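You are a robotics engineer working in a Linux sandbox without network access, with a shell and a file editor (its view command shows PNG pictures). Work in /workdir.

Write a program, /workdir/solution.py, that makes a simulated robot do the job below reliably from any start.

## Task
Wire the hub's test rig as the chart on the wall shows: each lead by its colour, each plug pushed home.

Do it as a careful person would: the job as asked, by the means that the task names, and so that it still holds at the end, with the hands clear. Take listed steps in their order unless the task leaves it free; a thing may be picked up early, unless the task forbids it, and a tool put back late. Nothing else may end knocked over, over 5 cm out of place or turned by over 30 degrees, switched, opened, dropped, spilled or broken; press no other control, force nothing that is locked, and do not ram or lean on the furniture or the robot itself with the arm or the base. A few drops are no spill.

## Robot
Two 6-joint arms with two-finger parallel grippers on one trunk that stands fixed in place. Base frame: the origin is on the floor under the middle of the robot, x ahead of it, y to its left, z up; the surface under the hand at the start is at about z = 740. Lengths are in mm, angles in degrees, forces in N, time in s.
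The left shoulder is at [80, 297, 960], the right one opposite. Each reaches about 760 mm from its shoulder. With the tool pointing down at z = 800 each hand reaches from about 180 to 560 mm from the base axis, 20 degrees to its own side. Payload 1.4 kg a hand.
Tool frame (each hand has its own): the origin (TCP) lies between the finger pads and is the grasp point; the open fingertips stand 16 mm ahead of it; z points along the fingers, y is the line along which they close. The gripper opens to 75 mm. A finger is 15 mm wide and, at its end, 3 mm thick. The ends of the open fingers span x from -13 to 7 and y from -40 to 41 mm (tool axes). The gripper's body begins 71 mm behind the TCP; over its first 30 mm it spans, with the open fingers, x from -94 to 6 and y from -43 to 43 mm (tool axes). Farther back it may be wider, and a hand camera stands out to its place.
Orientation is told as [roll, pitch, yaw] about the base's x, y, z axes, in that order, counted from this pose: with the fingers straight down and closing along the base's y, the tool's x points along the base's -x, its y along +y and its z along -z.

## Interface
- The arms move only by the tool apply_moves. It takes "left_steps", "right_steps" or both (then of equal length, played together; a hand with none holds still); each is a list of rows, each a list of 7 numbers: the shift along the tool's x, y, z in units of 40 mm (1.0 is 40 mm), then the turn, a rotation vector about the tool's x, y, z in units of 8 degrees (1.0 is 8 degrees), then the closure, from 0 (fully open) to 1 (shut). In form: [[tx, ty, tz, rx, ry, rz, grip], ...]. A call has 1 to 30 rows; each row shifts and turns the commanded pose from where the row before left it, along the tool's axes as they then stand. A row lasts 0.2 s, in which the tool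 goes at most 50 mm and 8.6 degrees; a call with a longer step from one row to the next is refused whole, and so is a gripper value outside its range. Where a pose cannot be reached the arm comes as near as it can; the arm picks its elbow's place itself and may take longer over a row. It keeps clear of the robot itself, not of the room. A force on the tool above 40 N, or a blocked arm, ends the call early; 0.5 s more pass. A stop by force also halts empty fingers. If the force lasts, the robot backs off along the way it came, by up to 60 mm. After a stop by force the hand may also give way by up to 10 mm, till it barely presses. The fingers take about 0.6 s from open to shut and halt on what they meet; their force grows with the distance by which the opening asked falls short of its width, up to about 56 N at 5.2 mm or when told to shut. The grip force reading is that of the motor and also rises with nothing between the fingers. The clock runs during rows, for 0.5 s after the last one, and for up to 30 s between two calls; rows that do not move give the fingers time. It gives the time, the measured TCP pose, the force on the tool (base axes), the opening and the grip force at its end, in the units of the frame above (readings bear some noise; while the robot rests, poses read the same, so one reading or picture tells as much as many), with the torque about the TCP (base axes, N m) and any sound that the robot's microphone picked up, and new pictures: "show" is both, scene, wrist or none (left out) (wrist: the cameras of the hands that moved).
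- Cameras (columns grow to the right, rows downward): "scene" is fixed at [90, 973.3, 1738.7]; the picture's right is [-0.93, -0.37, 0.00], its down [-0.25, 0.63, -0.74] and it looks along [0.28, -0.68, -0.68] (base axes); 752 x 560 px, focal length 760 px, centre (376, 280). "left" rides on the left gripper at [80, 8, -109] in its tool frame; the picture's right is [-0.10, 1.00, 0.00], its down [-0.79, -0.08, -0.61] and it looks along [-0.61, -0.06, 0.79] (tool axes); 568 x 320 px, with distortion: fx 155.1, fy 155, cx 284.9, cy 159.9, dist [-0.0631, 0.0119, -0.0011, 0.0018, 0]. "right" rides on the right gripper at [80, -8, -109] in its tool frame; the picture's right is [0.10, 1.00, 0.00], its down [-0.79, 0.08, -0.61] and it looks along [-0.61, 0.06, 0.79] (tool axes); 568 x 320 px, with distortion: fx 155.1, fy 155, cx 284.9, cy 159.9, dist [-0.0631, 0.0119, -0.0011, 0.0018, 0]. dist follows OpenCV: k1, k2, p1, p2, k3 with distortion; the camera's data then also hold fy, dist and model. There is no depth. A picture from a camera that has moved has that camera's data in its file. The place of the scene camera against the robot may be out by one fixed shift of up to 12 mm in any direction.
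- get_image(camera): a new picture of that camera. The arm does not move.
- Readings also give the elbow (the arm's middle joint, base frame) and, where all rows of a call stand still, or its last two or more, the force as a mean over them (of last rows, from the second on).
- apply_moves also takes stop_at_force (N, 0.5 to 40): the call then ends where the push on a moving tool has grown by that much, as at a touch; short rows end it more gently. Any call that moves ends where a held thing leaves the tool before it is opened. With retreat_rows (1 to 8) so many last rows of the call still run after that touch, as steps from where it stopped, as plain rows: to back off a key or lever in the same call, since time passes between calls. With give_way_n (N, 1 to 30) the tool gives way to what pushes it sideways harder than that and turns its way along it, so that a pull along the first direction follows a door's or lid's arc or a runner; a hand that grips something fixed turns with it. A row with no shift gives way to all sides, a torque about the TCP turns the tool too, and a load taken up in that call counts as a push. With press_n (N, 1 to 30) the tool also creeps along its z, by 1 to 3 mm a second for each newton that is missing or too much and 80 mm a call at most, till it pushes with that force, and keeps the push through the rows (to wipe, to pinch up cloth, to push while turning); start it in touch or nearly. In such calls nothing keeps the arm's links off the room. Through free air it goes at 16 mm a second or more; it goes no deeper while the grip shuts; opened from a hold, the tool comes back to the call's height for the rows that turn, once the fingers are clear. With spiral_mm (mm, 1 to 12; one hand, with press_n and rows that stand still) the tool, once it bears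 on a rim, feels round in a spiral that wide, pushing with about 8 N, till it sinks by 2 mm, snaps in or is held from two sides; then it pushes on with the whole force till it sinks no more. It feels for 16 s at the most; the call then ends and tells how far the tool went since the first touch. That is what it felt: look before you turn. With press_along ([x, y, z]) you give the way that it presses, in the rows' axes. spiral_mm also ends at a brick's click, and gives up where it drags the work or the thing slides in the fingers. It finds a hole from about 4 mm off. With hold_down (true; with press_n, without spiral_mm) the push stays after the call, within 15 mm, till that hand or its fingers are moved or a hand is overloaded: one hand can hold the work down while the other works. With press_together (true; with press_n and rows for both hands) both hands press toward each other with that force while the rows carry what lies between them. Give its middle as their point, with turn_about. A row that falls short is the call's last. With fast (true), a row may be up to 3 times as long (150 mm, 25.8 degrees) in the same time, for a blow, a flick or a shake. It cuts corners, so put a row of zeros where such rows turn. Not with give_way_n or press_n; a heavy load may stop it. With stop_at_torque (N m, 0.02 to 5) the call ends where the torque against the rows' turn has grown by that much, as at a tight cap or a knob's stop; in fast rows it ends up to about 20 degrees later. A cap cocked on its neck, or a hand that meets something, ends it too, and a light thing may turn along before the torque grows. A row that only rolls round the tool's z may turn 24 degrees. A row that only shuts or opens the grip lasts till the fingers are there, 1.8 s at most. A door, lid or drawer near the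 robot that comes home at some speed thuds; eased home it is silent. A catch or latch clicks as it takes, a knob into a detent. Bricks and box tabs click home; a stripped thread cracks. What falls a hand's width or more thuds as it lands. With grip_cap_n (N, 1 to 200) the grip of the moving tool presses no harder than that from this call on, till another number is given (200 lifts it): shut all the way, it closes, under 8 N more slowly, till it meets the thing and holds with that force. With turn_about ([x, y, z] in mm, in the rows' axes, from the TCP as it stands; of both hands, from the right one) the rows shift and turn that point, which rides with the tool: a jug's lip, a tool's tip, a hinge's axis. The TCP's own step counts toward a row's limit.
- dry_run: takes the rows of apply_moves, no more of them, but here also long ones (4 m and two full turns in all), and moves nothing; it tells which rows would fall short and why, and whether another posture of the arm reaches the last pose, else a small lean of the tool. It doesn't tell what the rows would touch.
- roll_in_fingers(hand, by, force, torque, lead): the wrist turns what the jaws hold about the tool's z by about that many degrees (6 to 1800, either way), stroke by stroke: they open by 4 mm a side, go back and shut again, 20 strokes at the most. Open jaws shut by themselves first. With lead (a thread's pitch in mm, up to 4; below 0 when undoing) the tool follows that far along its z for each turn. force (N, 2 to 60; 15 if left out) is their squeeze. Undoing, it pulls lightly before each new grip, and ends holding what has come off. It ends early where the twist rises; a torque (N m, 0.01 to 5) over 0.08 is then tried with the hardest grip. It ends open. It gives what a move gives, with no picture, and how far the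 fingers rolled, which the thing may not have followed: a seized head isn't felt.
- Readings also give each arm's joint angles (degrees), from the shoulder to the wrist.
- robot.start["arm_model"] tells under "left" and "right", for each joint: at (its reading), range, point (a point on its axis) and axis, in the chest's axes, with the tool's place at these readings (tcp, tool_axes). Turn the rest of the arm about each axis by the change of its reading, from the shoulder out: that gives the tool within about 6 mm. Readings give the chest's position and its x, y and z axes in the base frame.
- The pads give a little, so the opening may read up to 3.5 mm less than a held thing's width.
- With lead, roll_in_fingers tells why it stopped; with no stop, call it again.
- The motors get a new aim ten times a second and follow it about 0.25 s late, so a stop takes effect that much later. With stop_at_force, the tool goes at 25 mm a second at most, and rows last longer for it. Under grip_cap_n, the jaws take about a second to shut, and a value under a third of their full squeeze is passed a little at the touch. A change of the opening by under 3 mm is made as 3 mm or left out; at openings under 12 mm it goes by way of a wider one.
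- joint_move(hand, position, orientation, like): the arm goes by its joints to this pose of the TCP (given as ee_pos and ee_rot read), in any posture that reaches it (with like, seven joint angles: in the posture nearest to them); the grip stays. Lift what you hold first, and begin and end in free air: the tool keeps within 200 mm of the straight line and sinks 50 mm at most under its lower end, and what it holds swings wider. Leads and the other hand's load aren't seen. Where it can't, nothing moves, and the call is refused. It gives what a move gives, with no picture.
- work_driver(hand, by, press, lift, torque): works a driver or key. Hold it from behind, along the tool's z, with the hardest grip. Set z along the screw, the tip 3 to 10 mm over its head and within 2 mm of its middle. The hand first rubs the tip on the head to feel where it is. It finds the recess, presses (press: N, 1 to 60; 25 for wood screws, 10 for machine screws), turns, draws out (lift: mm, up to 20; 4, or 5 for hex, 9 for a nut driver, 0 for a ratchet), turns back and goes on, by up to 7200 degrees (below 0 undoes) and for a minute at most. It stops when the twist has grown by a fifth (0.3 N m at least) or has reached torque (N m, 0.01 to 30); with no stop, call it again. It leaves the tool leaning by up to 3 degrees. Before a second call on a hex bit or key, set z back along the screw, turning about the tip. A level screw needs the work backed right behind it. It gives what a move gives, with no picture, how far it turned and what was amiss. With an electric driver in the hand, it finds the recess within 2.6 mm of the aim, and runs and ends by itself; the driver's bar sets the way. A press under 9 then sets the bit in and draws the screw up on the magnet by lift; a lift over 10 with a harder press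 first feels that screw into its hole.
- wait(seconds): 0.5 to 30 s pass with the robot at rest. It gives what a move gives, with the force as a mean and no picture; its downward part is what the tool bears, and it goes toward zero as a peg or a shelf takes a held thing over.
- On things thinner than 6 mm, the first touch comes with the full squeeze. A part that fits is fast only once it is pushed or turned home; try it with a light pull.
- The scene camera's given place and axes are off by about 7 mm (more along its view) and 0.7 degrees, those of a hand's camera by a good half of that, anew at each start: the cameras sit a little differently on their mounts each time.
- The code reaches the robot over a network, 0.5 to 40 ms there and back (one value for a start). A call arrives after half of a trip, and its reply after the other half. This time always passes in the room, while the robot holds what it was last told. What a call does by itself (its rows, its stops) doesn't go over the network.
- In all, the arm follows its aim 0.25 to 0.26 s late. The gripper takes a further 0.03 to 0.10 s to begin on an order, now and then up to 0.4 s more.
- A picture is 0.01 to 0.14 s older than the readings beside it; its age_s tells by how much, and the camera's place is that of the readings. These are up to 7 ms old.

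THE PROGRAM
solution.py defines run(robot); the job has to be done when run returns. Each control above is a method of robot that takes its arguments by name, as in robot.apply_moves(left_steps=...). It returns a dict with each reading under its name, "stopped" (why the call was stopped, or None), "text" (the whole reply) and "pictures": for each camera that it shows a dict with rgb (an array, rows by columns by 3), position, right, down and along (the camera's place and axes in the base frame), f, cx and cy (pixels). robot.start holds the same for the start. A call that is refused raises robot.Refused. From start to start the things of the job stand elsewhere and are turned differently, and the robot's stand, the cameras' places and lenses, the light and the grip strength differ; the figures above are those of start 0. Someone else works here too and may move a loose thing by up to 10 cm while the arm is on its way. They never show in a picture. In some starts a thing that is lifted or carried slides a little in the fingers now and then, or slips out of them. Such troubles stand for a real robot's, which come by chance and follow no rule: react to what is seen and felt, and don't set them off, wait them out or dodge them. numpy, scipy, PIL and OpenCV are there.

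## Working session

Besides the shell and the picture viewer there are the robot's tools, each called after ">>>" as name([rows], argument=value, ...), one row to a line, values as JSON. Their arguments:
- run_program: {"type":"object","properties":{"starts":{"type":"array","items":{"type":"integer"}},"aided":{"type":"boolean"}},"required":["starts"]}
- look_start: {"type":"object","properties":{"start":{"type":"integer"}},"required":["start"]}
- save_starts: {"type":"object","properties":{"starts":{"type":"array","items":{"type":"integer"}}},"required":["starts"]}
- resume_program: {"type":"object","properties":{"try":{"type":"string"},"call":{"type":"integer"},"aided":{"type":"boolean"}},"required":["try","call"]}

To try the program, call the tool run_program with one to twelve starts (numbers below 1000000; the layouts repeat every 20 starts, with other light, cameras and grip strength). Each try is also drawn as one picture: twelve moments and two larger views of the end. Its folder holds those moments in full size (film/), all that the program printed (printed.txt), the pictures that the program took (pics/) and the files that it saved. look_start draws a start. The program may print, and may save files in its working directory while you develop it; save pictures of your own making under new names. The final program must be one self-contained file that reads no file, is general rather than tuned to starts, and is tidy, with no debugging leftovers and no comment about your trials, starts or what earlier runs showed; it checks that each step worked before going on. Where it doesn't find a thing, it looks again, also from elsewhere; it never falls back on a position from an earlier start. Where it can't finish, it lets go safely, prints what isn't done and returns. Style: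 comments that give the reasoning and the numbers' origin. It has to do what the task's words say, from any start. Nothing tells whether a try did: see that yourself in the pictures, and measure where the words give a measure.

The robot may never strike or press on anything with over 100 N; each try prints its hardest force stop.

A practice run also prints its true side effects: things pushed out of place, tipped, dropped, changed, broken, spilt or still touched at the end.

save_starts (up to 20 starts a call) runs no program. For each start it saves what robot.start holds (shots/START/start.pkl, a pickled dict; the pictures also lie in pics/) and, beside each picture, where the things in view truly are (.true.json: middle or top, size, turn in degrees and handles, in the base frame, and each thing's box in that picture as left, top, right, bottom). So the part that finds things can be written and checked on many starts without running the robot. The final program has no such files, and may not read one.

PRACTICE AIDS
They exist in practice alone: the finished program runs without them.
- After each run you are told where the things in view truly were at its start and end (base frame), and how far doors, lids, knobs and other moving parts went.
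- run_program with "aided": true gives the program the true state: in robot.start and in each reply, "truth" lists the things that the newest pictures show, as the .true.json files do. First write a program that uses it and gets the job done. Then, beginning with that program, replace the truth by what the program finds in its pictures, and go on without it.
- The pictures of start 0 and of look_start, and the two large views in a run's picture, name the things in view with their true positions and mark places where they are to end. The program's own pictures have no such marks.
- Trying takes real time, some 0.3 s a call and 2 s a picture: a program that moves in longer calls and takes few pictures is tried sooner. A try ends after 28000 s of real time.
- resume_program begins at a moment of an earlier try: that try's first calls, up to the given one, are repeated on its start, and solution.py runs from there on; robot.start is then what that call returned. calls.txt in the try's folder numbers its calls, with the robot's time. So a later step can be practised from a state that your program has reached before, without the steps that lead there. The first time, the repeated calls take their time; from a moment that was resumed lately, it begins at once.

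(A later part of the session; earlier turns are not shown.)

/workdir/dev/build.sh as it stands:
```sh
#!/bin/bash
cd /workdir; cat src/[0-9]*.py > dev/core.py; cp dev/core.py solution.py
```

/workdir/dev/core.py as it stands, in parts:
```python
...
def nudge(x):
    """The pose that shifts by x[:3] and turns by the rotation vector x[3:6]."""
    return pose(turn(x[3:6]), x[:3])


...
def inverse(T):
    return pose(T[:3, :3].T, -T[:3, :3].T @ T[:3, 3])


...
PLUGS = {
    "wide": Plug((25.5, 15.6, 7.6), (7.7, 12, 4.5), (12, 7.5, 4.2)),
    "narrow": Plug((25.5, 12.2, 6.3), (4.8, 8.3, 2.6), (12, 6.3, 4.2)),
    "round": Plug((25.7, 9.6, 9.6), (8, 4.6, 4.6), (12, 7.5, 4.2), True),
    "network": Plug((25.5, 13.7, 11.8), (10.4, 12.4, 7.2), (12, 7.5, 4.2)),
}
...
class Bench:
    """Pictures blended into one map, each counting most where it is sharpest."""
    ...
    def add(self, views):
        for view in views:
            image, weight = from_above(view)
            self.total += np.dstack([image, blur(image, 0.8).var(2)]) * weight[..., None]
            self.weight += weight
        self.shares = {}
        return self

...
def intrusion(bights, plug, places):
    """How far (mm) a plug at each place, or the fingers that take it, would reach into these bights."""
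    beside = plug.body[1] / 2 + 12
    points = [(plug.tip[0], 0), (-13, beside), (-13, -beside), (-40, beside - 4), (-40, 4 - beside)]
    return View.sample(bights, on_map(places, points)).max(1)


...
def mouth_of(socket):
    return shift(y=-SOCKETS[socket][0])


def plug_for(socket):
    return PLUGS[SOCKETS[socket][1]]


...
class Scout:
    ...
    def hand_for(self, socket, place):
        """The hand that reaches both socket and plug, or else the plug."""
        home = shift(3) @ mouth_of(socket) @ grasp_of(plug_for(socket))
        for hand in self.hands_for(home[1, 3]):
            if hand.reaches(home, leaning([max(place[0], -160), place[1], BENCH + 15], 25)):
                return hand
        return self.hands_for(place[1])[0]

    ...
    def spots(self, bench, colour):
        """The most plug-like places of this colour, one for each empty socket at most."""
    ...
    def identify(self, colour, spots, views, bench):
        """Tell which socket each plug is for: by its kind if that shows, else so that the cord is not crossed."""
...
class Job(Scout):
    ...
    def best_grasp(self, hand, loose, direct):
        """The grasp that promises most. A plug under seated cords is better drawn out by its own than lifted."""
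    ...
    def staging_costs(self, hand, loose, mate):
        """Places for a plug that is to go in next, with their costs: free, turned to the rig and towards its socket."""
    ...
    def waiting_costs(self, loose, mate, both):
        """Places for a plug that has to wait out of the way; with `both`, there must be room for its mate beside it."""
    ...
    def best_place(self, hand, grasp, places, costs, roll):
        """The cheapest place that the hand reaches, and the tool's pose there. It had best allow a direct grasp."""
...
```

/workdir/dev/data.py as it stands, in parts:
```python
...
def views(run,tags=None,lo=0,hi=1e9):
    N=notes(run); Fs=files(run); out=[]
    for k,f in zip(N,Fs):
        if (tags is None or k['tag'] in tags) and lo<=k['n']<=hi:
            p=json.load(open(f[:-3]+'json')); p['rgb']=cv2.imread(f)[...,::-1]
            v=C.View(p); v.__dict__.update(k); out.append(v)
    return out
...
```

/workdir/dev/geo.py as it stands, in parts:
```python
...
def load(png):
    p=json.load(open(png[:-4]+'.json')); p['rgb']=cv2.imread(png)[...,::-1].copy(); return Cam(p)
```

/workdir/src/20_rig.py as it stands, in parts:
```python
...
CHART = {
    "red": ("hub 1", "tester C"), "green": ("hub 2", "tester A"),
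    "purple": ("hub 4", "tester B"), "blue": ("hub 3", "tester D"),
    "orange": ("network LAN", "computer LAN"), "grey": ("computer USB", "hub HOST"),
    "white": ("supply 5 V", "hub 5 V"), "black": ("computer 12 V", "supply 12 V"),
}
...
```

```bash
cd /workdir && ls dev && cat dev/dbg.py dev/data.py dev/story.py dev/full.py dev/show.py dev/gm.py dev/maps.py dev/inh.py
```

```text
__pycache__
a.png
b.png
ba.pkl
ba.py
build.sh
core.py
data.py
dbg.py
drv.py
exp.py
fitf.py
fitp.py
fitw.py
full.py
geo.py
gm.py
inh.py
insp.py
maps.pkl
maps.py
meas.py
mont.py
mos.py
pitch.py
rec.py
sc0.png
sc12.png
sc16.png
sc4.png
sc8.png
show.py
sid.py
sid2.py
story.py
t1.py
t2.py
tex.png
tex2.pkl
tries.py
import pickle, numpy as np, time
np.set_printoptions(precision=2,suppress=True,linewidth=200)
R=None; out=None
def fmt(x):
    if isinstance(x,(float,np.floating)): return '%.2f'%x
    if isinstance(x,(list,tuple)): return '('+' '.join(map(fmt,x))+')'
    return str(x)
def log(*a):
    if out: print(R.n,*map(fmt,a),file=out,flush=True)
def odd(r): return [l for l in r['text'].split('\n') if not l.startswith(('left_','right_','chest','time','left j','right j','stops so'))]
def dump(x): pickle.dump(x,R.f); R.f.flush()
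def note(a,v,tag):
    dump(dict(n=R.n,tag=tag,side=a.side,T=v.T,tool=v.tool,fixed=v.fixed,marks=getattr(v,'landmarks',0),state=a.state.copy(),gap=v.gap,mount=a.mount(),rig=a.rig_pose(),q=a.angles(),truth=R.truth))
def truth(word):
    return [(t['name'].split()[1],t['centre'],t['yaw']+90,t.get('tilt')) for t in (R.truth or []) if word in t['name'] and 'plug' in t['name']]
class Recorder:
    def __init__(s,robot):
        s._r=robot; s.start=robot.start; s.Refused=robot.Refused; s.n=0; s.truth=robot.start.get('truth'); s.f=open('notes.pkl','wb')
    def __getattr__(s,name):
        def f(**kw):
            s.n+=1; r=getattr(s._r,name)(**kw)
            if r.get('truth'): s.truth=r['truth']
            return r
        return f
def record(robot):
    global R,out
    R=Recorder(robot); out=open('out.txt','w'); return R
import sys,pickle,json,glob,os; sys.path.insert(0,'/workdir/dev')
import numpy as np, cv2
import core as C
np.set_printoptions(precision=2,suppress=True,linewidth=190)
def notes(run):
    f=open(f'/workdir/runs/{run}/notes.pkl','rb'); out=[]
    try:
        while True: out.append(pickle.load(f))
    except (EOFError,pickle.UnpicklingError): pass
    return out
def files(run): return sorted((f for f in glob.glob(f'/workdir/runs/{run}/pics/*.png') if 'scene' not in f and int(os.path.basename(f).split('_')[0])>0),key=lambda f:int(os.path.basename(f).split('_')[0]))
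def views(run,tags=None,lo=0,hi=1e9):
    N=notes(run); Fs=files(run); out=[]
    for k,f in zip(N,Fs):
        if (tags is None or k['tag'] in tags) and lo<=k['n']<=hi:
            p=json.load(open(f[:-3]+'json')); p['rgb']=cv2.imread(f)[...,::-1]
            v=C.View(p); v.__dict__.update(k); out.append(v)
    return out
def save(name,rgb): cv2.imwrite('/workdir/dev/'+name+'.png',np.clip(rgb,0,255).astype(np.uint8)[...,::-1])
def crop(v,P,w=84,h=56,sc=3.4,img=None):
    u=v.project(P); return cv2.resize(cv2.getRectSubPix(v.rgb if img is None else img,(w,h),tuple(map(float,u)))[::-1,::-1],None,fx=sc,fy=sc,interpolation=cv2.INTER_CUBIC)
def grid(ims,cols):
    ims=list(ims)
    while len(ims)%cols: ims.append(0*ims[0])
    return np.vstack([np.hstack(ims[i:i+cols]) for i in range(0,len(ims),cols)])
def label(im,t):
    im=np.ascontiguousarray(np.clip(im,0,255).astype(np.uint8)); cv2.putText(im,t,(3,12),0,0.42,(255,255,0),1); return im
import sys,re
# story.py batch start... : one line for each step
for s in sys.argv[2:]:
    print('==',s); line=''
    for l in open(f'/workdir/runs/{sys.argv[1]}_start{s}/out.txt'):
        w=l.split()
        if len(w)<2: continue
        n,t=w[0],w[1]; r=l.split(None,2)[2].strip() if len(w)>2 else ''
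        if t=='SIGHT':
            if line: print(line)
            m=re.match(r'(.*?) \(\(\[(.*?)\]',r); line=f"{n} {m[1].replace('computer','pc').replace('tester','t').replace(' ','')} ({','.join(str(round(float(x))) for x in m[2].split())})"
        elif t=='GRASP':
            m=re.findall(r'-?[\d.]+',r); line+=f" {r[0].upper()}"+('' if (m[0],m[1])==('-13.20','40.00') and 'False' in r else f"[{float(m[0]):.0f}/{float(m[1]):.0f}{'r' if 'True' in r else ''}]")+(f" c{float(m[2]):.1f}" if float(m[2])>.5 else '')
        elif t=='shut': line+=' HIGH' if 'False' in r else f" g{float(w[3]):.1f}"
        elif t=='touch': line+=' t'
        elif t=='probe': line+='p'
        elif t=='push': line+='P'+('!' if 'snap' in r else '')
        elif t=='DONE': line+=f" DONE@{float(w[-1]):.0f}"
        elif t=='FAILED': line+=f" FAIL(g{float(w[-1]):.1f})"
        elif t=='ASIDE': line+=' aside'+('' if w[-1]=='0' else w[-1])
        elif t=='halt': line+=f" <{n} {r[r.find("hand)")+6:][:22]}>" if 'reach' not in r else f' <{n} reach>'
        elif t=='NO': line+=' NOGRASP'
        elif t=='NOT': line+=f' | {n} NOTFOUND {w[3]}'
        elif t=='AGAIN': line+=f' | {n} AGAIN {r}'
        elif t=='INSPECT':
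            m=re.match(r'(.*?) \[(.*?)\] \[(.*?)\]',r); e=sorted(map(float,m[2].split()))[-2:]
            if e and sum(e)/len(e)>.72: line+=f' | {n} GONE {m[1]}'
        elif t=='CAP' or 'Traceback' in l: line+=' '+t
    print(line)
from data import *
# full.py batch scale cols start:n[:tag] ... : whole hand pictures, upright
sc=float(sys.argv[2]); ims=[]
for a in sys.argv[4:]:
    s,n,*t=a.split(':'); run=f'{sys.argv[1]}_start{s}'
    if '-' in n: V=views(run,t[0].split(',') if t else None,*map(int,n.split('-')))
    else: V=views(run,t[0].split(',') if t else None,int(n),int(n)+30)[:1]
    ims+=[label(cv2.resize(np.clip(v.rgb*150/np.percentile(v.grey,80),0,255)[::-1,::-1][70:,70:-70],None,fx=sc,fy=sc,interpolation=cv2.INTER_CUBIC),f'{s}:{v.n} {v.tag}') for v in V]
save('a',grid(ims,int(sys.argv[3])))
from data import *
# show.py batch w,h,scale cols start:n start:n-m[:tag] ...   (crops round the fingertips)
w,h,sc=(float(x) for x in sys.argv[2].split(',')); ims=[]
for a in sys.argv[4:]:
    s,n,*t=a.split(':'); run=f'{sys.argv[1]}_start{s}'
    if '-' in n: V=views(run,t[0].split(',') if t else None,*map(int,n.split('-')))
    else: V=views(run,t[0].split(',') if t else None,int(n),int(n)+12)[:1]
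    ims+=[label(crop(v,C.carry(v.tool,[0,0,12]),int(w),int(h),sc),f'{s}:{v.n} {v.tag}') for v in V]
save('a',grid(ims,int(sys.argv[3])))
from data import *
# gm.py batch colour cols start:n ... : the map of the hover views that end at call n, and one colour's share
ims=[]
for a in sys.argv[4:]:
    s,n=a.split(':'); n=int(n); V=views(f'{sys.argv[1]}_start{s}',['hover','search'],n-3,n)
    B=C.Bench().add(V); m=B.total/(B.weight[...,None]+1e-9); im=np.clip(np.exp(m)*140,0,255).astype(np.uint8)
    c=int(np.clip(50-np.mean([v.tool[1,3] for v in V]),120,795-120))
    if sys.argv[2]!='-':
        sh=np.repeat((B.share(sys.argv[2])*255).astype(np.uint8)[...,None],3,2); ims.append(label(np.vstack([im[:200,c-120:c+120],sh[:200,c-120:c+120]]),a))
    else: ims.append(label(im[:220,c-120:c+120],a))
save('a',grid(ims,int(sys.argv[3])))
from data import *
# maps.py batch start... : the survey's map
ims=[]
for s in sys.argv[2:]:
    B=C.Bench().add(views(f'{sys.argv[1]}_start{s}',['scan'],0,36))
    m=B.total/(B.weight[...,None]+1e-9); im=np.clip(np.exp(m)*140,0,255).astype(np.uint8).copy()
    for n,(at,kind) in C.SOCKETS.items(): cv2.circle(im,(int(50+at),2),3,(255,0,255),-1)
    ims.append(label(im,s))
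save('a',grid(ims,2))
from data import *
import re
KC={n.replace(' ','_'):c for c,ss in C.CHART.items() for n in ss}
rows={}
for s in sys.argv[2:]:
    run=f'{sys.argv[1]}_start{s}'; N=notes(run); L=open(f'/workdir/runs/{run}/out.txt').read().split('\n')
    for i,l in enumerate(L):
        m=re.match(r'(\d+) TRY (\S+) (\S+) (\S+)',l)
        if not m: continue
        n=int(m[1]); col=KC[m[2]]
        k=next((k for k in N if k['n']>n and k['tag']=='standoff' and k['n']<n+8),None)
        if k is None: continue
        tr=[t for t in k['truth'] or [] if col in t['name'] and 'plug' in t['name']]
        if not tr: continue
        P=C.carry(k['rig']@k['tool'],[0,0,12]); t=min(tr,key=lambda t:np.linalg.norm(np.array(t['centre'])-P))
        seq=''; slid=None
        for x in L[i+1:]:
            w=x.split()
            if len(w)<2: break
            if w[1]=='slid': slid=[float(a) for a in re.findall(r'-?\d+\.\d*',x)]
            seq+={'touch':'t','probe':'p','push':'P'}.get(w[1],'')
            if w[1] in('DONE','FAILED'): seq+=w[1][0].lower(); break
        rows.setdefault(m[2],[]).append(f"{s}:y{(t['yaw']+180)%180-90-C.heading(k['tool']@C.pose(C.turn([0,180,0]))):.0f}/p{90-t.get('tilt',0)}"+(f"({slid[4]:.0f})" if slid else '')+seq)
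for k,v in rows.items(): print(k,' '.join(v))
```

```bash
cd /workdir && ls shots runs | head -150 | tr '\n' ' '; sed -i 's/m=B.total\/(B.weight/m=B.total[...,:3]\/(B.weight/' dev/gm.py dev/maps.py; cat > dev/smoke.py <<'EOF'
from data import *
import time, dbg
class Fake:
    Refused=RuntimeError
    def __init__(s,start): s.start=start
class RR: n=0; truth=None
dbg.R=RR; dbg.out=sys.stdout
batch,s=sys.argv[1:3]; run=f'{batch}_start{s}'
start=pickle.load(open(f'/workdir/shots/{int(s)%20}/start.pkl','rb'))
J=C.Job(Fake(start))
V=views(run,['scan'],0,36)
for h in (J.left,J.right):
    k=[v for v in V if v.side==h.side][-1]; h.state=k.state.copy(); h.rig=k.rig@C.inverse(C.nudge(k.state[12:]))
t=time.time(); B=C.Bench().add(V); print('map',time.time()-t)
for colour,sockets in C.CHART.items():
    J.expected[colour]=[np.array([-100.0,C.mouth_of(n)[1,3],0]) for n in sockets]
    t=time.time(); J.expected[colour]=J.spots(B,colour) or J.expected[colour]; print('   t',time.time()-t)
for colour in C.CHART:
    t=time.time()
    near=sorted(V,key=lambda v:abs(v.T[1,3]-J.expected[colour][0][1]))[:3]
    P=J.identify(colour,J.expected[colour],near,B); t1=time.time()
    print(colour,[(p.socket,p.place.round(),round(p.rest,1),len(p.cord),p.plug is C.plug_for(p.socket)) for p in P],round(t1-t,2))
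    h=J.hand_for(P[0].socket,P[0].place); g=J.best_grasp(h,P[0],True); t2=time.time()
    pl,c=J.staging_costs(h,P[0],P[-1]); b=J.best_place(h,g,pl,c,0); t3=time.time()
    pl2,c2=J.waiting_costs(P[0],P[-1],True); b2=J.best_place(h,g,pl2,c2,0); t4=time.time()
    print('   stage',b and b[0].round(),c.min().round(2),'wait',b2 and b2[0].round(),c2.min().round(2),np.round([t2-t1,t3-t2,t4-t3],2), {o:C.intrusion(J.bights[o],C.PLUGS['round'],J.expected[colour]).round() for o in list(C.CHART)[:list(C.CHART).index(colour)] if C.intrusion(J.bights[o],C.PLUGS['round'],J.expected[colour]).max()>-4})
EOF
cd dev && ./build.sh && python smoke.py 018 16
```

```text
runs: 002_start17 003_start17 004_start17 004_start37 004_start57 005_start17 006_start0 006_start11 006_start16 006_start2 006_start6 006_start9 007_start10 008_start10 009_start0 010_start0 011_start0 012_start0 013_start0 014_start1 014_start11 014_start13 014_start16 014_start3 014_start4 014_start5 014_start7 015_start1 015_start3 015_start4 015_start7 016_start1 016_start3 016_start4 016_start7 017_start1 017_start4 017_start7 018_start0 018_start1 018_start11 018_start13 018_start16 018_start2 018_start3 018_start4 018_start5 018_start6 018_start7 018_start9  shots: 0 1 10 11 12 13 14 15 16 17 18 19 2 3 4 5 6 7 8 9 map 0.7261714935302734
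0 spots red ((0.97 [-120. -508.   22.]) (0.83 [-132. -470.   20.]))
   t 0.09379720687866211
0 spots green ((0.92 [-115. -371.   -9.]) (0.89 [-124. -411.  -14.]))
   t 0.08852148056030273
0 spots purple ((0.96 [-105. -561.   15.]) (0.96 [-100. -602.   14.]))
   t 0.08873844146728516
0 spots blue ((0.94 [ -54. -713.  -25.]) (0.90 [ -38. -678.  -24.]))
   t 0.08687591552734375
0 spots orange ((0.87 [-183. -174.   -5.]) (0.84 [-186. -214.   -5.]))
   t 0.07047438621520996
0 spots grey ((0.73 [-117. -206.   25.]))
   t 0.06046557426452637
0 spots white ((0.99 [ -39. -309.  -16.]) (0.99 [ -65. -342.  -20.]) (0.33 [-176. -244.   16.]))
   t 0.06153512001037598
0 spots black ((0.99 [-177.  -39.    0.]) (0.96 [-176.  -77.    1.]))
   t 0.04843878746032715
red [('hub 1', array([-133., -471.,   19.]), np.float64(8.2), 18, True), ('tester C', array([-120., -509.,   19.]), np.float64(8.3), 18, True)] 2.02
0 GRASP right (-13.20 40.00 False) 0.69 0.69
   stage [ -80. -413.   19.] 0.43 wait [-106. -471.   19.] 0.12 [0.03 0.03 0.04] {}
green [('hub 2', array([-116., -372.,  -11.]), np.float64(7.1), 18, True), ('tester A', array([-124., -410.,  -10.]), np.float64(7.4), 18, True)] 2.55
0 GRASP right (-13.20 40.00 False) 0.15 0.15
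   stage [ -80. -380.  -11.] 0.3 wait [-113. -372.  -11.] 0.04 [0.03 0.02 0.03] {}
purple [('hub 4', array([-106., -562.,   13.]), np.float64(7.4), 18, True), ('tester B', array([-100., -602.,   15.]), np.float64(7.6), 18, True)] 2.07
0 GRASP right (-13.20 40.00 False) 0.30 0.30
   stage [ -80. -480.   13.] 0.36 wait [-106. -569.   13.] 0.2 [0.03 0.03 0.05] {'red': array([  4., -26.], dtype=float32)}
blue [('hub 3', array([ -40., -677.,  -20.]), np.float64(8.8), 16, True), ('tester D', array([ -56., -714.,  -25.]), np.float64(8.1), 18, True)] 1.73
0 GRASP right (-13.20 40.00 False) 0.47 0.47
   stage [ -80. -655.  -20.] 0.77 wait [ -85. -677.  -20.] 0.15 [0.02 0.03 0.04] {}
orange [('network LAN', array([-185., -175.,   -5.]), np.float64(7.9), 18, True), ('computer LAN', array([-188., -215.,   -4.]), np.float64(8.7), 18, True)] 0.55
0 GRASP left (-44 -5 False) 1.30 0.48
   stage [ -80. -105.   -5.] 0.1 wait [-190. -175.   -5.] 0.17 [0.03 0.02 0.04] {}
grey [('computer USB', array([-115., -207.,   26.]), np.float64(6.5), 18, True)] 1.37
0 GRASP left (-13.20 40.00 False) 0.52 0.52
   stage [ -80. -137.   20.] 1.86 wait [ -57. -207.   26.] 0.15 [0.03 0.02 0.04] {}
white [('supply 5 V', array([ -42., -308.,  -16.]), np.float64(5.5), 17, True), ('hub 5 V', array([ -68., -342.,  -22.]), np.float64(4.7), 18, True)] 0.31
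0 GRASP right (-13.20 40.00 False) 0.00 0.00
   stage [ -80. -262.  -16.] 0.52 wait [-148. -308.  -16.] 0.41 [0.02 0.01 0.03] {'grey': array([36., -3.], dtype=float32)}
black [('computer 12 V', array([-178.,  -38.,    1.]), np.float64(6.0), 18, True), ('supply 12 V', array([-178.,  -77.,    1.]), np.float64(5.9), 18, True)] 0.26
0 GRASP left (-13.20 25 False) 1.03 0.11
   stage [-80. -48.   1.] 0.36 wait [-190.  -38.    1.] 0.05 [0.03 0.02 0.03] {'orange': array([  6., -24.], dtype=float32)}
```

>>> run_program(starts=[1,3,4,5,8,10,12,14,15,17,18,19], aided=true)

```text
start 1: the program ran to its end; ended at 856 s after 798 calls; force stops 0; side effects: none; picture: runs/019_start1/film.png
truly, at the start (base frame, mm): black test lead middle [274.0, 283.0, 742.0]; black round plug middle [370.0, 273.0, 745.0], turned -108.0 degrees; black round plug middle [358.0, 235.0, 745.0], turned -108.0 degrees; orange test lead middle [297.0, 204.0, 742.0]; orange network plug middle [384.0, 162.0, 746.0], turned -128.0 degrees; orange network plug middle [360.0, 130.0, 746.0], turned -128.0 degrees; grey test lead middle [384.0, 30.0, 742.0]; grey wide plug middle [473.0, 94.0, 744.0], turned -65.0 degrees; grey narrow plug middle [491.0, 58.0, 743.0], turned -66.0 degrees; white test lead middle [360.0, -29.0, 744.0]; white round plug middle [455.0, -26.0, 745.0], turned -97.0 degrees; white round plug middle [451.0, -61.0, 745.0], turned -103.0 degrees; green test lead middle [318.0, -121.0, 742.0]; green wide plug middle [427.0, -100.0, 744.0], turned -84.0 degrees; green narrow plug middle [425.0, -139.0, 743.0], turned -89.0 degrees; red test lead middle [334.0, -180.0, 742.0]
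truly, at the end (base frame, mm): black test lead middle [411.0, 140.0, 756.0]; black round plug middle [410.0, 273.0, 745.0], turned -12.0 degrees; black round plug middle [528.0, 91.0, 789.0], turned -91.0 degrees; orange test lead middle [437.0, 257.0, 766.0]; orange network plug middle [529.0, 287.0, 788.0], turned -90.0 degrees; orange network plug middle [529.0, 227.0, 788.0], turned -90.0 degrees; grey test lead middle [435.0, 57.0, 764.0]; grey wide plug middle [527.0, 155.0, 788.0], turned -90.0 degrees; grey narrow plug middle [526.0, -45.0, 787.0], turned -90.0 degrees; white test lead middle [437.0, 22.0, 766.0]; white round plug middle [528.0, 51.0, 787.0], turned -90.0 degrees; white round plug middle [528.0, -15.0, 787.0], turned -90.0 degrees; green test lead middle [426.0, -176.0, 765.0]; green wide plug middle [527.0, -105.0, 788.0], turned -90.0 degrees; green narrow plug middle [526.0, -246.0, 787.0], turned -90.0 degrees; red test lead middle [443.0, -197.0, 766.0]
Not done: the black lead is not in computer 12 V.

start 3: the program ran to its end; ended at 894 s after 863 calls; force stops 1, the hardest at 40 N; side effects: none; picture: runs/019_start3/film.png
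truly, at the start (base frame, mm): black test lead middle [372.0, 305.0, 742.0]; black round plug middle [464.0, 335.0, 745.0], turned -84.0 degrees; black round plug middle [468.0, 295.0, 745.0], turned -84.0 degrees; orange test lead middle [331.0, 177.0, 743.0]; orange network plug middle [423.0, 209.0, 746.0], turned -83.0 degrees; orange network plug middle [429.0, 170.0, 746.0], turned -83.0 degrees; grey test lead middle [303.0, 139.0, 743.0]; grey wide plug middle [405.0, 117.0, 744.0], turned -118.0 degrees; grey narrow plug middle [402.0, 85.0, 743.0], turned -108.0 degrees; white test lead middle [354.0, 6.0, 742.0]; white round plug middle [445.0, 36.0, 745.0], turned -84.0 degrees; white round plug middle [449.0, -4.0, 745.0], turned -84.0 degrees; green test lead middle [319.0, -51.0, 742.0]; green wide plug middle [427.0, -38.0, 744.0], turned -94.0 degrees; green narrow plug middle [427.0, -79.0, 743.0], turned -97.0 degrees; red test lead middle [314.0, -107.0, 742.0]
truly, at the end (base frame, mm): black test lead middle [447.0, 195.0, 768.0]; black round plug middle [528.0, 142.0, 788.0], turned -91.0 degrees; black round plug middle [528.0, 242.0, 788.0], turned -91.0 degrees; orange test lead middle [453.0, 271.0, 778.0]; orange network plug middle [529.0, 337.0, 788.0], turned -90.0 degrees; orange network plug middle [529.0, 277.0, 788.0], turned -90.0 degrees; grey test lead middle [435.0, 123.0, 765.0]; grey wide plug middle [503.0, 266.0, 752.0], turned -51.0 degrees; grey narrow plug middle [526.0, 6.0, 788.0], turned -91.0 degrees; white test lead middle [437.0, 69.0, 770.0]; white round plug middle [528.0, 101.0, 788.0], turned -90.0 degrees; white round plug middle [528.0, 35.0, 788.0], turned -91.0 degrees; green test lead middle [426.0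, -135.0, 763.0]; green wide plug middle [525.0, -55.0, 787.0], turned -89.0 degrees; green narrow plug middle [526.0, -196.0, 788.0], turned -90.0 degrees; red test lead middle [433.0, -147.0, 771.0]
Not done: the red lead is not in hub 1.
Not done: the grey lead is not in computer USB.

start 4: the program ran to its end; ended at 785 s after 715 calls; force stops 0; side effects: none; picture: runs/019_start4/film.png
truly, at the start (base frame, mm): black test lead middle [325.0, 337.0, 742.0]; black round plug middle [418.0, 361.0, 745.0], turned -88.0 degrees; black round plug middle [419.0, 321.0, 745.0], turned -88.0 degrees; orange test lead middle [273.0, 168.0, 744.0]; orange network plug middle [354.0, 223.0, 746.0], turned -65.0 degrees; orange network plug middle [369.0, 186.0, 746.0], turned -68.0 degrees; grey test lead middle [318.0, 139.0, 742.0]; grey wide plug middle [428.0, 136.0, 744.0], turned -102.0 degrees; grey narrow plug middle [418.0, 97.0, 743.0], turned -101.0 degrees; white test lead middle [336.0, 40.0, 742.0]; white round plug middle [432.0, 50.0, 745.0], turned -96.0 degrees; white round plug middle [427.0, 11.0, 745.0], turned -96.0 degrees; green test lead middle [332.0, -56.0, 742.0]; green wide plug middle [440.0, -31.0, 744.0], turned -88.0 degrees; green narrow plug middle [440.0, -71.0, 743.0], turned -88.0 degrees; red test lead middle [386.0, -162.0, 742.0]
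truly, at the end (base frame, mm): black test lead middle [439.0, 194.0, 765.0]; black round plug middle [528.0, 241.0, 788.0], turned -91.0 degrees; black round plug middle [528.0, 142.0, 788.0], turned -92.0 degrees; orange test lead middle [437.0, 307.0, 769.0]; orange network plug middle [529.0, 337.0, 788.0], turned -90.0 degrees; orange network plug middle [529.0, 277.0, 788.0], turned -90.0 degrees; grey test lead middle [442.0, 118.0, 774.0]; grey wide plug middle [527.0, 205.0, 787.0], turned -90.0 degrees; grey narrow plug middle [526.0, 5.0, 787.0], turned -91.0 degrees; white test lead middle [436.0, 70.0, 771.0]; white round plug middle [528.0, 101.0, 787.0], turned -91.0 degrees; white round plug middle [528.0, 36.0, 788.0], turned -92.0 degrees; green test lead middle [429.0, -126.0, 761.0]; green wide plug middle [527.0, -55.0, 787.0], turned -89.0 degrees; green narrow plug middle [526.0, -196.0, 788.0], turned -90.0 degrees; red test lead middle [445.0, -143.0, 762.0]

start 5: the program ran to its end; ended at 648 s after 623 calls; force stops 0; side effects: none; picture: runs/019_start5/film.png
truly, at the start (base frame, mm): black test lead middle [258.0, 302.0, 742.0]; black round plug middle [341.0, 351.0, 745.0], turned -72.0 degrees; black round plug middle [353.0, 313.0, 745.0], turned -72.0 degrees; orange test lead middle [388.0, 300.0, 754.0]; orange network plug middle [474.0, 270.0, 746.0], turned -125.0 degrees; orange network plug middle [451.0, 237.0, 746.0], turned -125.0 degrees; grey test lead middle [372.0, 209.0, 742.0]; grey wide plug middle [479.0, 186.0, 744.0], turned -113.0 degrees; grey narrow plug middle [463.0, 150.0, 743.0], turned -113.0 degrees; white test lead middle [335.0, 80.0, 742.0]; white round plug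 middle [429.0, 99.0, 745.0], turned -91.0 degrees; white round plug middle [429.0, 59.0, 745.0], turned -91.0 degrees; green test lead middle [342.0, -59.0, 743.0]; green wide plug middle [439.0, -2.0, 744.0], turned -68.0 degrees; green narrow plug middle [449.0, -44.0, 744.0], turned -68.0 degrees; red test lead middle [386.0, -98.0, 742.0]
truly, at the end (base frame, mm): black test lead middle [438.0, 242.0, 769.0]; black round plug middle [528.0, 291.0, 788.0], turned -90.0 degrees; black round plug middle [528.0, 191.0, 788.0], turned -90.0 degrees; orange test lead middle [442.0, 354.0, 781.0]; orange network plug middle [529.0, 387.0, 788.0], turned -90.0 degrees; orange network plug middle [529.0, 327.0, 788.0], turned -90.0 degrees; grey test lead middle [434.0, 156.0, 765.0]; grey wide plug middle [527.0, 255.0, 788.0], turned -90.0 degrees; grey narrow plug middle [526.0, 55.0, 788.0], turned -90.0 degrees; white test lead middle [437.0, 119.0, 768.0]; white round plug middle [528.0, 151.0, 787.0], turned -90.0 degrees; white round plug middle [528.0, 85.0, 788.0], turned -90.0 degrees; green test lead middle [426.0, -76.0, 764.0]; green wide plug middle [527.0, -5.0, 787.0], turned -90.0 degrees; green narrow plug middle [526.0, -146.0, 788.0], turned -90.0 degrees; red test lead middle [443.0, -98.0, 765.0]

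start 8: the program ran to its end; ended at 868 s after 788 calls; force stops 1, the hardest at 40 N; side effects: none; picture: runs/019_start8/film.png
truly, at the start (base frame, mm): black test lead middle [357.0, 243.0, 742.0]; black round plug middle [452.0, 262.0, 745.0], turned -90.0 degrees; black round plug middle [449.0, 222.0, 745.0], turned -90.0 degrees; orange test lead middle [258.0, 224.0, 744.0]; orange network plug middle [354.0, 212.0, 748.0], turned -110.0 degrees; orange network plug middle [345.0, 184.0, 746.0], turned -101.0 degrees; grey test lead middle [337.0, 134.0, 742.0]; grey wide plug middle [447.0, 144.0, 744.0], turned -96.0 degrees; grey narrow plug middle [441.0, 104.0, 743.0], turned -96.0 degrees; white test lead middle [347.0, 21.0, 742.0]; white round plug middle [443.0, 28.0, 745.0], turned -98.0 degrees; white round plug middle [438.0, -12.0, 745.0], turned -98.0 degrees; green test lead middle [290.0, -67.0, 742.0]; green wide plug middle [400.0, -57.0, 744.0], turned -95.0 degrees; green narrow plug middle [395.0, -97.0, 743.0], turned -95.0 degrees; red test lead middle [252.0, -211.0, 745.0]
truly, at the end (base frame, mm): black test lead middle [389.0, 191.0, 767.0]; black round plug middle [478.0, 241.0, 788.0], turned -90.0 degrees; black round plug middle [478.0, 141.0, 788.0], turned -90.0 degrees; orange test lead middle [388.0, 308.0, 765.0]; orange network plug middle [480.0, 337.0, 788.0], turned -90.0 degrees; orange network plug middle [479.0, 277.0, 788.0], turned -90.0 degrees; grey test lead middle [385.0, 104.0, 764.0]; grey wide plug middle [477.0, 205.0, 788.0], turned -88.0 degrees; grey narrow plug middle [476.0, 5.0, 788.0], turned -90.0 degrees; white test lead middle [387.0, 69.0, 768.0]; white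 round plug middle [478.0, 101.0, 788.0], turned -90.0 degrees; white round plug middle [478.0, 35.0, 787.0], turned -89.0 degrees; green test lead middle [380.0, -118.0, 758.0]; green wide plug middle [477.0, -55.0, 787.0], turned -90.0 degrees; green narrow plug middle [476.0, -195.0, 787.0], turned -93.0 degrees; red test lead middle [394.0, -146.0, 763.0]
Not done: the purple lead is not in hub 4.

start 10: the program ran to its end; ended at 861 s after 835 calls; force stops 0; side effects: none; picture: runs/019_start10/film.png
truly, at the start (base frame, mm): black test lead middle [228.0, 408.0, 742.0]; black round plug middle [316.0, 368.0, 745.0], turned -127.0 degrees; black round plug middle [292.0, 336.0, 745.0], turned -127.0 degrees; orange test lead middle [233.0, 243.0, 742.0]; orange network plug middle [324.0, 277.0, 746.0], turned -81.0 degrees; orange network plug middle [330.0, 238.0, 746.0], turned -81.0 degrees; grey test lead middle [266.0, 177.0, 742.0]; grey wide plug middle [375.0, 195.0, 744.0], turned -91.0 degrees; grey narrow plug middle [373.0, 155.0, 743.0], turned -91.0 degrees; white test lead middle [258.0, 85.0, 742.0]; white round plug middle [354.0, 91.0, 745.0], turned -99.0 degrees; white round plug middle [348.0, 51.0, 745.0], turned -99.0 degrees; green test lead middle [249.0, -18.0, 743.0]; green wide plug middle [358.0, -1.0, 744.0], turned -83.0 degrees; green narrow plug middle [356.0, -33.0, 743.0], turned -91.0 degrees; red test lead middle [272.0, -73.0, 742.0]
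truly, at the end (base frame, mm): black test lead middle [362.0, 244.0, 756.0]; black round plug middle [357.0, 381.0, 745.0], turned -9.0 degrees; black round plug middle [478.0, 191.0, 789.0], turned -90.0 degrees; orange test lead middle [387.0, 357.0, 769.0]; orange network plug middle [480.0, 387.0, 788.0], turned -90.0 degrees; orange network plug middle [480.0, 327.0, 788.0], turned -90.0 degrees; grey test lead middle [385.0, 153.0, 764.0]; grey wide plug middle [477.0, 255.0, 788.0], turned -90.0 degrees; grey narrow plug middle [476.0, 55.0, 788.0], turned -90.0 degrees; white test lead middle [386.0, 119.0, 770.0]; white round plug middle [478.0, 151.0, 788.0], turned -90.0 degrees; white round plug middle [478.0, 85.0, 787.0], turned -89.0 degrees; green test lead middle [376.0, -76.0, 765.0]; green wide plug middle [478.0, -5.0, 788.0], turned -90.0 degrees; green narrow plug middle [476.0, -146.0, 788.0], turned -90.0 degrees; red test lead middle [393.0, -93.0, 763.0]
Not done: the black lead is not in computer 12 V.

start 12: the program ran to its end; ended at 845 s after 757 calls; force stops 0; side effects: none; picture: runs/019_start12/film.png
truly, at the start (base frame, mm): black test lead middle [393.0, 300.0, 742.0]; black round plug middle [489.0, 300.0, 745.0], turned -102.0 degrees; black round plug middle [480.0, 261.0, 745.0], turned -102.0 degrees; orange test lead middle [344.0, 148.0, 742.0]; orange network plug middle [440.0, 164.0, 746.0], turned -93.0 degrees; orange network plug middle [438.0, 124.0, 746.0], turned -93.0 degrees; grey test lead middle [283.0, -46.0, 742.0]; grey wide plug middle [391.0, -22.0, 744.0], turned -88.0 degrees; grey narrow plug middle [391.0, -62.0, 743.0], turned -88.0 degrees; white test lead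 middle [383.0, 75.0, 742.0]; white round plug middle [476.0, 51.0, 745.0], turned -117.0 degrees; white round plug middle [458.0, 15.0, 745.0], turned -117.0 degrees; green test lead middle [382.0, -127.0, 743.0]; green wide plug middle [487.0, -91.0, 744.0], turned -81.0 degrees; green narrow plug middle [492.0, -131.0, 743.0], turned -84.0 degrees; red test lead middle [311.0, -150.0, 742.0]
truly, at the end (base frame, mm): black test lead middle [426.0, 168.0, 761.0]; black round plug middle [528.0, 191.0, 787.0], turned -89.0 degrees; black round plug middle [424.0, 120.0, 756.0], turned -176.0 degrees; orange test lead middle [451.0, 221.0, 769.0]; orange network plug middle [530.0, 287.0, 788.0], turned -90.0 degrees; orange network plug middle [529.0, 226.0, 788.0], turned -88.0 degrees; grey test lead middle [438.0, 58.0, 757.0]; grey wide plug middle [528.0, 155.0, 788.0], turned -90.0 degrees; grey narrow plug middle [526.0, -45.0, 787.0], turned -92.0 degrees; white test lead middle [437.0, 18.0, 766.0]; white round plug middle [528.0, 51.0, 788.0], turned -90.0 degrees; white round plug middle [528.0, -15.0, 787.0], turned -89.0 degrees; green test lead middle [457.0, -200.0, 762.0]; green wide plug middle [481.0, -122.0, 744.0], turned -73.0 degrees; green narrow plug middle [427.0, -186.0, 746.0], turned -120.0 degrees; red test lead middle [448.0, -193.0, 763.0]
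Not done: the green lead is not in hub 2.
Not done: the green lead is not in tester A.
Not done: the black lead is not in supply 12 V.

start 14: the program ran to its end; ended at 691 s after 656 calls; force stops 0; side effects: none; picture: runs/019_start14/film.png
truly, at the start (base frame, mm): black test lead middle [361.0, 314.0, 742.0]; black round plug middle [455.0, 334.0, 745.0], turned -90.0 degrees; black round plug middle [455.0, 294.0, 745.0], turned -90.0 degrees; orange test lead middle [328.0, 238.0, 742.0]; orange network plug middle [426.0, 229.0, 746.0], turned -107.0 degrees; orange network plug middle [414.0, 191.0, 746.0], turned -107.0 degrees; grey test lead middle [335.0, 166.0, 742.0]; grey wide plug middle [443.0, 141.0, 744.0], turned -114.0 degrees; grey narrow plug middle [426.0, 105.0, 743.0], turned -114.0 degrees; white test lead middle [390.0, 88.0, 742.0]; white round plug middle [487.0, 82.0, 745.0], turned -114.0 degrees; white round plug middle [471.0, 46.0, 745.0], turned -114.0 degrees; green test lead middle [394.0, -64.0, 742.0]; green wide plug middle [502.0, -37.0, 744.0], turned -86.0 degrees; green narrow plug middle [503.0, -77.0, 743.0], turned -86.0 degrees; red test lead middle [327.0, -207.0, 742.0]
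truly, at the end (base frame, mm): black test lead middle [444.0, 194.0, 775.0]; black round plug middle [528.0, 141.0, 788.0], turned -90.0 degrees; black round plug middle [528.0, 241.0, 788.0], turned -89.0 degrees; orange test lead middle [438.0, 307.0, 765.0]; orange network plug middle [529.0, 337.0, 788.0], turned -90.0 degrees; orange network plug middle [529.0, 277.0, 787.0], turned -90.0 degrees; grey test lead middle [434.0, 105.0, 764.0]; grey wide plug middle [527.0, 205.0, 787.0], turned -90.0 degrees; grey narrow plug middle [526.0, 5.0, 787.0], turned -90.0 degrees; white test lead middle [438.0, 57.0, 769.0]; white round plug middle [528.0, 101.0, 788.0], turned -90.0 degrees; white round plug middle [528.0, 35.0, 787.0], turned -90.0 degrees; green test lead middle [426.0, -127.0, 766.0]; green wide plug middle [527.0, -55.0, 788.0], turned -90.0 degrees; green narrow plug middle [526.0, -196.0, 788.0], turned -90.0 degrees; red test lead middle [443.0, -144.0, 764.0]

start 15: the program ran to its end; ended at 661 s after 626 calls; force stops 0; side effects: none; picture: runs/019_start15/film.png
truly, at the start (base frame, mm): black test lead middle [343.0, 422.0, 742.0]; black round plug middle [430.0, 381.0, 745.0], turned -128.0 degrees; black round plug middle [405.0, 349.0, 745.0], turned -128.0 degrees; orange test lead middle [236.0, 310.0, 742.0]; orange network plug middle [328.0, 276.0, 746.0], turned -122.0 degrees; orange network plug middle [307.0, 243.0, 746.0], turned -122.0 degrees; grey test lead middle [269.0, 197.0, 742.0]; grey wide plug middle [379.0, 206.0, 744.0], turned -96.0 degrees; grey narrow plug middle [373.0, 166.0, 743.0], turned -98.0 degrees; white test lead middle [349.0, 128.0, 742.0]; white round plug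 middle [441.0, 99.0, 745.0], turned -120.0 degrees; white round plug middle [420.0, 65.0, 745.0], turned -120.0 degrees; green test lead middle [267.0, 46.0, 742.0]; green wide plug middle [372.0, 11.0, 744.0], turned -118.0 degrees; green narrow plug middle [352.0, -23.0, 743.0], turned -118.0 degrees; red test lead middle [332.0, -64.0, 742.0]
truly, at the end (base frame, mm): black test lead middle [396.0, 241.0, 771.0]; black round plug middle [478.0, 191.0, 788.0], turned -90.0 degrees; black round plug middle [478.0, 291.0, 788.0], turned -90.0 degrees; orange test lead middle [388.0, 354.0, 765.0]; orange network plug middle [479.0, 387.0, 788.0], turned -90.0 degrees; orange network plug middle [480.0, 327.0, 788.0], turned -90.0 degrees; grey test lead middle [385.0, 156.0, 764.0]; grey wide plug middle [477.0, 255.0, 788.0], turned -89.0 degrees; grey narrow plug middle [476.0, 55.0, 788.0], turned -90.0 degrees; white test lead middle [387.0, 119.0, 768.0]; white round plug middle [478.0, 151.0, 788.0], turned -90.0 degrees; white round plug middle [478.0, 85.0, 788.0], turned -90.0 degrees; green test lead middle [376.0, -76.0, 766.0]; green wide plug middle [477.0, -5.0, 788.0], turned -90.0 degrees; green narrow plug middle [476.0, -146.0, 788.0], turned -90.0 degrees; red test lead middle [393.0, -97.0, 766.0]

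start 17: the program ran to its end; ended at 842 s after 792 calls; force stops 2, the hardest at 40 N; side effects: none; picture: runs/019_start17/film.png
truly, at the start (base frame, mm): black test lead middle [291.0, 236.0, 742.0]; black round plug middle [385.0, 255.0, 745.0], turned -91.0 degrees; black round plug middle [384.0, 215.0, 745.0], turned -91.0 degrees; orange test lead middle [332.0, 163.0, 742.0]; orange network plug middle [435.0, 179.0, 746.0], turned -88.0 degrees; orange network plug middle [418.0, 131.0, 746.0], turned -92.0 degrees; grey test lead middle [327.0, 98.0, 742.0]; grey wide plug middle [437.0, 94.0, 744.0], turned -101.0 degrees; grey narrow plug middle [428.0, 55.0, 743.0], turned -106.0 degrees; white test lead middle [398.0, 28.0, 742.0]; white round plug middle [490.0, -3.0, 745.0], turned -122.0 degrees; white round plug middle [469.0, -37.0, 745.0], turned -121.0 degrees; green test lead middle [313.0, -117.0, 742.0]; green wide plug middle [419.0, -87.0, 744.0], turned -84.0 degrees; green narrow plug middle [422.0, -127.0, 743.0], turned -84.0 degrees; red test lead middle [405.0, -155.0, 742.0]
truly, at the end (base frame, mm): black test lead middle [335.0, 297.0, 742.0]; black round plug middle [440.0, 307.0, 745.0], turned -101.0 degrees; black round plug middle [397.0, 212.0, 745.0], turned -131.0 degrees; orange test lead middle [437.0, 257.0, 766.0]; orange network plug middle [529.0, 287.0, 788.0], turned -90.0 degrees; orange network plug middle [529.0, 227.0, 788.0], turned -90.0 degrees; grey test lead middle [434.0, 56.0, 764.0]; grey wide plug middle [527.0, 155.0, 788.0], turned -90.0 degrees; grey narrow plug middle [526.0, -45.0, 787.0], turned -90.0 degrees; white test lead middle [418.0, 28.0, 756.0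]; white round plug middle [528.0, 52.0, 788.0], turned -93.0 degrees; white round plug middle [456.0, -80.0, 745.0], turned -142.0 degrees; green test lead middle [426.0, -175.0, 763.0]; green wide plug middle [527.0, -105.0, 788.0], turned -90.0 degrees; green narrow plug middle [526.0, -246.0, 787.0], turned -90.0 degrees; red test lead middle [450.0, -204.0, 764.0]
Not done: the blue lead is not in tester D.
Not done: the white lead is not in hub 5 V.
Not done: the black lead is not in computer 12 V.
Not done: the black lead is not in supply 12 V.

start 18: the program ran to its end; ended at 852 s after 782 calls; force stops 2, the hardest at 45 N; side effects: none; picture: runs/019_start18/film.png
truly, at the start (base frame, mm): black test lead middle [358.0, 403.0, 742.0]; black round plug middle [447.0, 439.0, 745.0], turned -80.0 degrees; black round plug middle [454.0, 400.0, 745.0], turned -80.0 degrees; orange test lead middle [358.0, 266.0, 742.0]; orange network plug middle [437.0, 323.0, 746.0], turned -66.0 degrees; orange network plug middle [453.0, 287.0, 746.0], turned -66.0 degrees; grey test lead middle [288.0, 177.0, 742.0]; grey wide plug middle [389.0, 223.0, 744.0], turned -76.0 degrees; grey narrow plug middle [397.0, 184.0, 743.0], turned -76.0 degrees; white test lead middle [394.0, 102.0, 743.0]; white round plug middle [469.0, 162.0, 745.0], turned -63.0 degrees; white round plug middle [488.0, 126.0, 745.0], turned -64.0 degrees; green test lead middle [326.0, 105.0, 746.0]; green wide plug middle [430.0, 68.0, 745.0], turned -117.0 degrees; green narrow plug middle [405.0, 28.0, 743.0], turned -125.0 degrees; red test lead middle [345.0, -105.0, 742.0]
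truly, at the end (base frame, mm): black test lead middle [389.0, 346.0, 743.0]; black round plug middle [482.0, 344.0, 746.0], turned -98.0 degrees; black round plug middle [479.0, 367.0, 745.0], turned -70.0 degrees; orange test lead middle [412.0, 410.0, 758.0]; orange network plug middle [522.0, 437.0, 789.0], turned -92.0 degrees; orange network plug middle [466.0, 313.0, 747.0], turned -127.0 degrees; grey test lead middle [288.0, 177.0, 742.0]; grey wide plug middle [389.0, 223.0, 744.0], turned -76.0 degrees; grey narrow plug middle [397.0, 184.0, 743.0], turned -76.0 degrees; white test lead middle [444.0, -34.0, 766.0]; white round plug middle [386.0, 32.0, 746.0], turned 28.0 degrees; white round plug middle [445.0, 66.0, 749.0], turned 23.0 degrees; green test lead middle [434.0, -25.0, 767.0]; green wide plug middle [527.0, 45.0, 788.0], turned -90.0 degrees; green narrow plug middle [526.0, -96.0, 788.0], turned -90.0 degrees; red test lead middle [445.0, -46.0, 762.0]

start 19: the program ran to its end; ended at 845 s after 840 calls; force stops 0; side effects: none; picture: runs/019_start19/film.png
truly, at the start (base frame, mm): black test lead middle [404.0, 271.0, 743.0]; black round plug middle [483.0, 326.0, 745.0], turned -67.0 degrees; black round plug middle [499.0, 289.0, 745.0], turned -66.0 degrees; orange test lead middle [369.0, 249.0, 743.0]; orange network plug middle [465.0, 231.0, 746.0], turned -115.0 degrees; orange network plug middle [449.0, 194.0, 746.0], turned -110.0 degrees; grey test lead middle [279.0, 67.0, 742.0]; grey wide plug middle [370.0, 129.0, 744.0], turned -66.0 degrees; grey narrow plug middle [385.0, 92.0, 743.0], turned -66.0 degrees; white test lead middle [410.0, 90.0, 742.0]; white round plug middle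 [495.0, 130.0, 745.0], turned -111.0 degrees; white round plug middle [481.0, 93.0, 745.0], turned -111.0 degrees; green test lead middle [304.0, -97.0, 742.0]; green wide plug middle [392.0, -31.0, 744.0], turned -63.0 degrees; green narrow plug middle [409.0, -67.0, 743.0], turned -64.0 degrees; red test lead middle [373.0, -80.0, 744.0]
truly, at the end (base frame, mm): black test lead middle [438.0, 219.0, 766.0]; black round plug middle [473.0, 297.0, 745.0], turned 167.0 degrees; black round plug middle [528.0, 241.0, 789.0], turned 89.0 degrees; orange test lead middle [473.0, 267.0, 783.0]; orange network plug middle [529.0, 337.0, 788.0], turned -90.0 degrees; orange network plug middle [529.0, 276.0, 788.0], turned -86.0 degrees; grey test lead middle [315.0, 24.0, 743.0]; grey wide plug middle [391.0, 118.0, 744.0], turned -52.0 degrees; grey narrow plug middle [430.0, 19.0, 744.0], turned -77.0 degrees; white test lead middle [447.0, 40.0, 767.0]; white round plug middle [528.0, 101.0, 788.0], turned -91.0 degrees; white round plug middle [528.0, 35.0, 787.0], turned -90.0 degrees; green test lead middle [411.0, -136.0, 752.0]; green wide plug middle [459.0, -2.0, 745.0], turned -24.0 degrees; green narrow plug middle [526.0, -196.0, 788.0], turned -90.0 degrees; red test lead middle [443.0, -151.0, 771.0]
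Not done: the green lead is not in hub 2.
Not done: the grey lead is not in computer USB.
Not done: the grey lead is not in hub HOST.
Not done: the black lead is not in supply 12 V.
```

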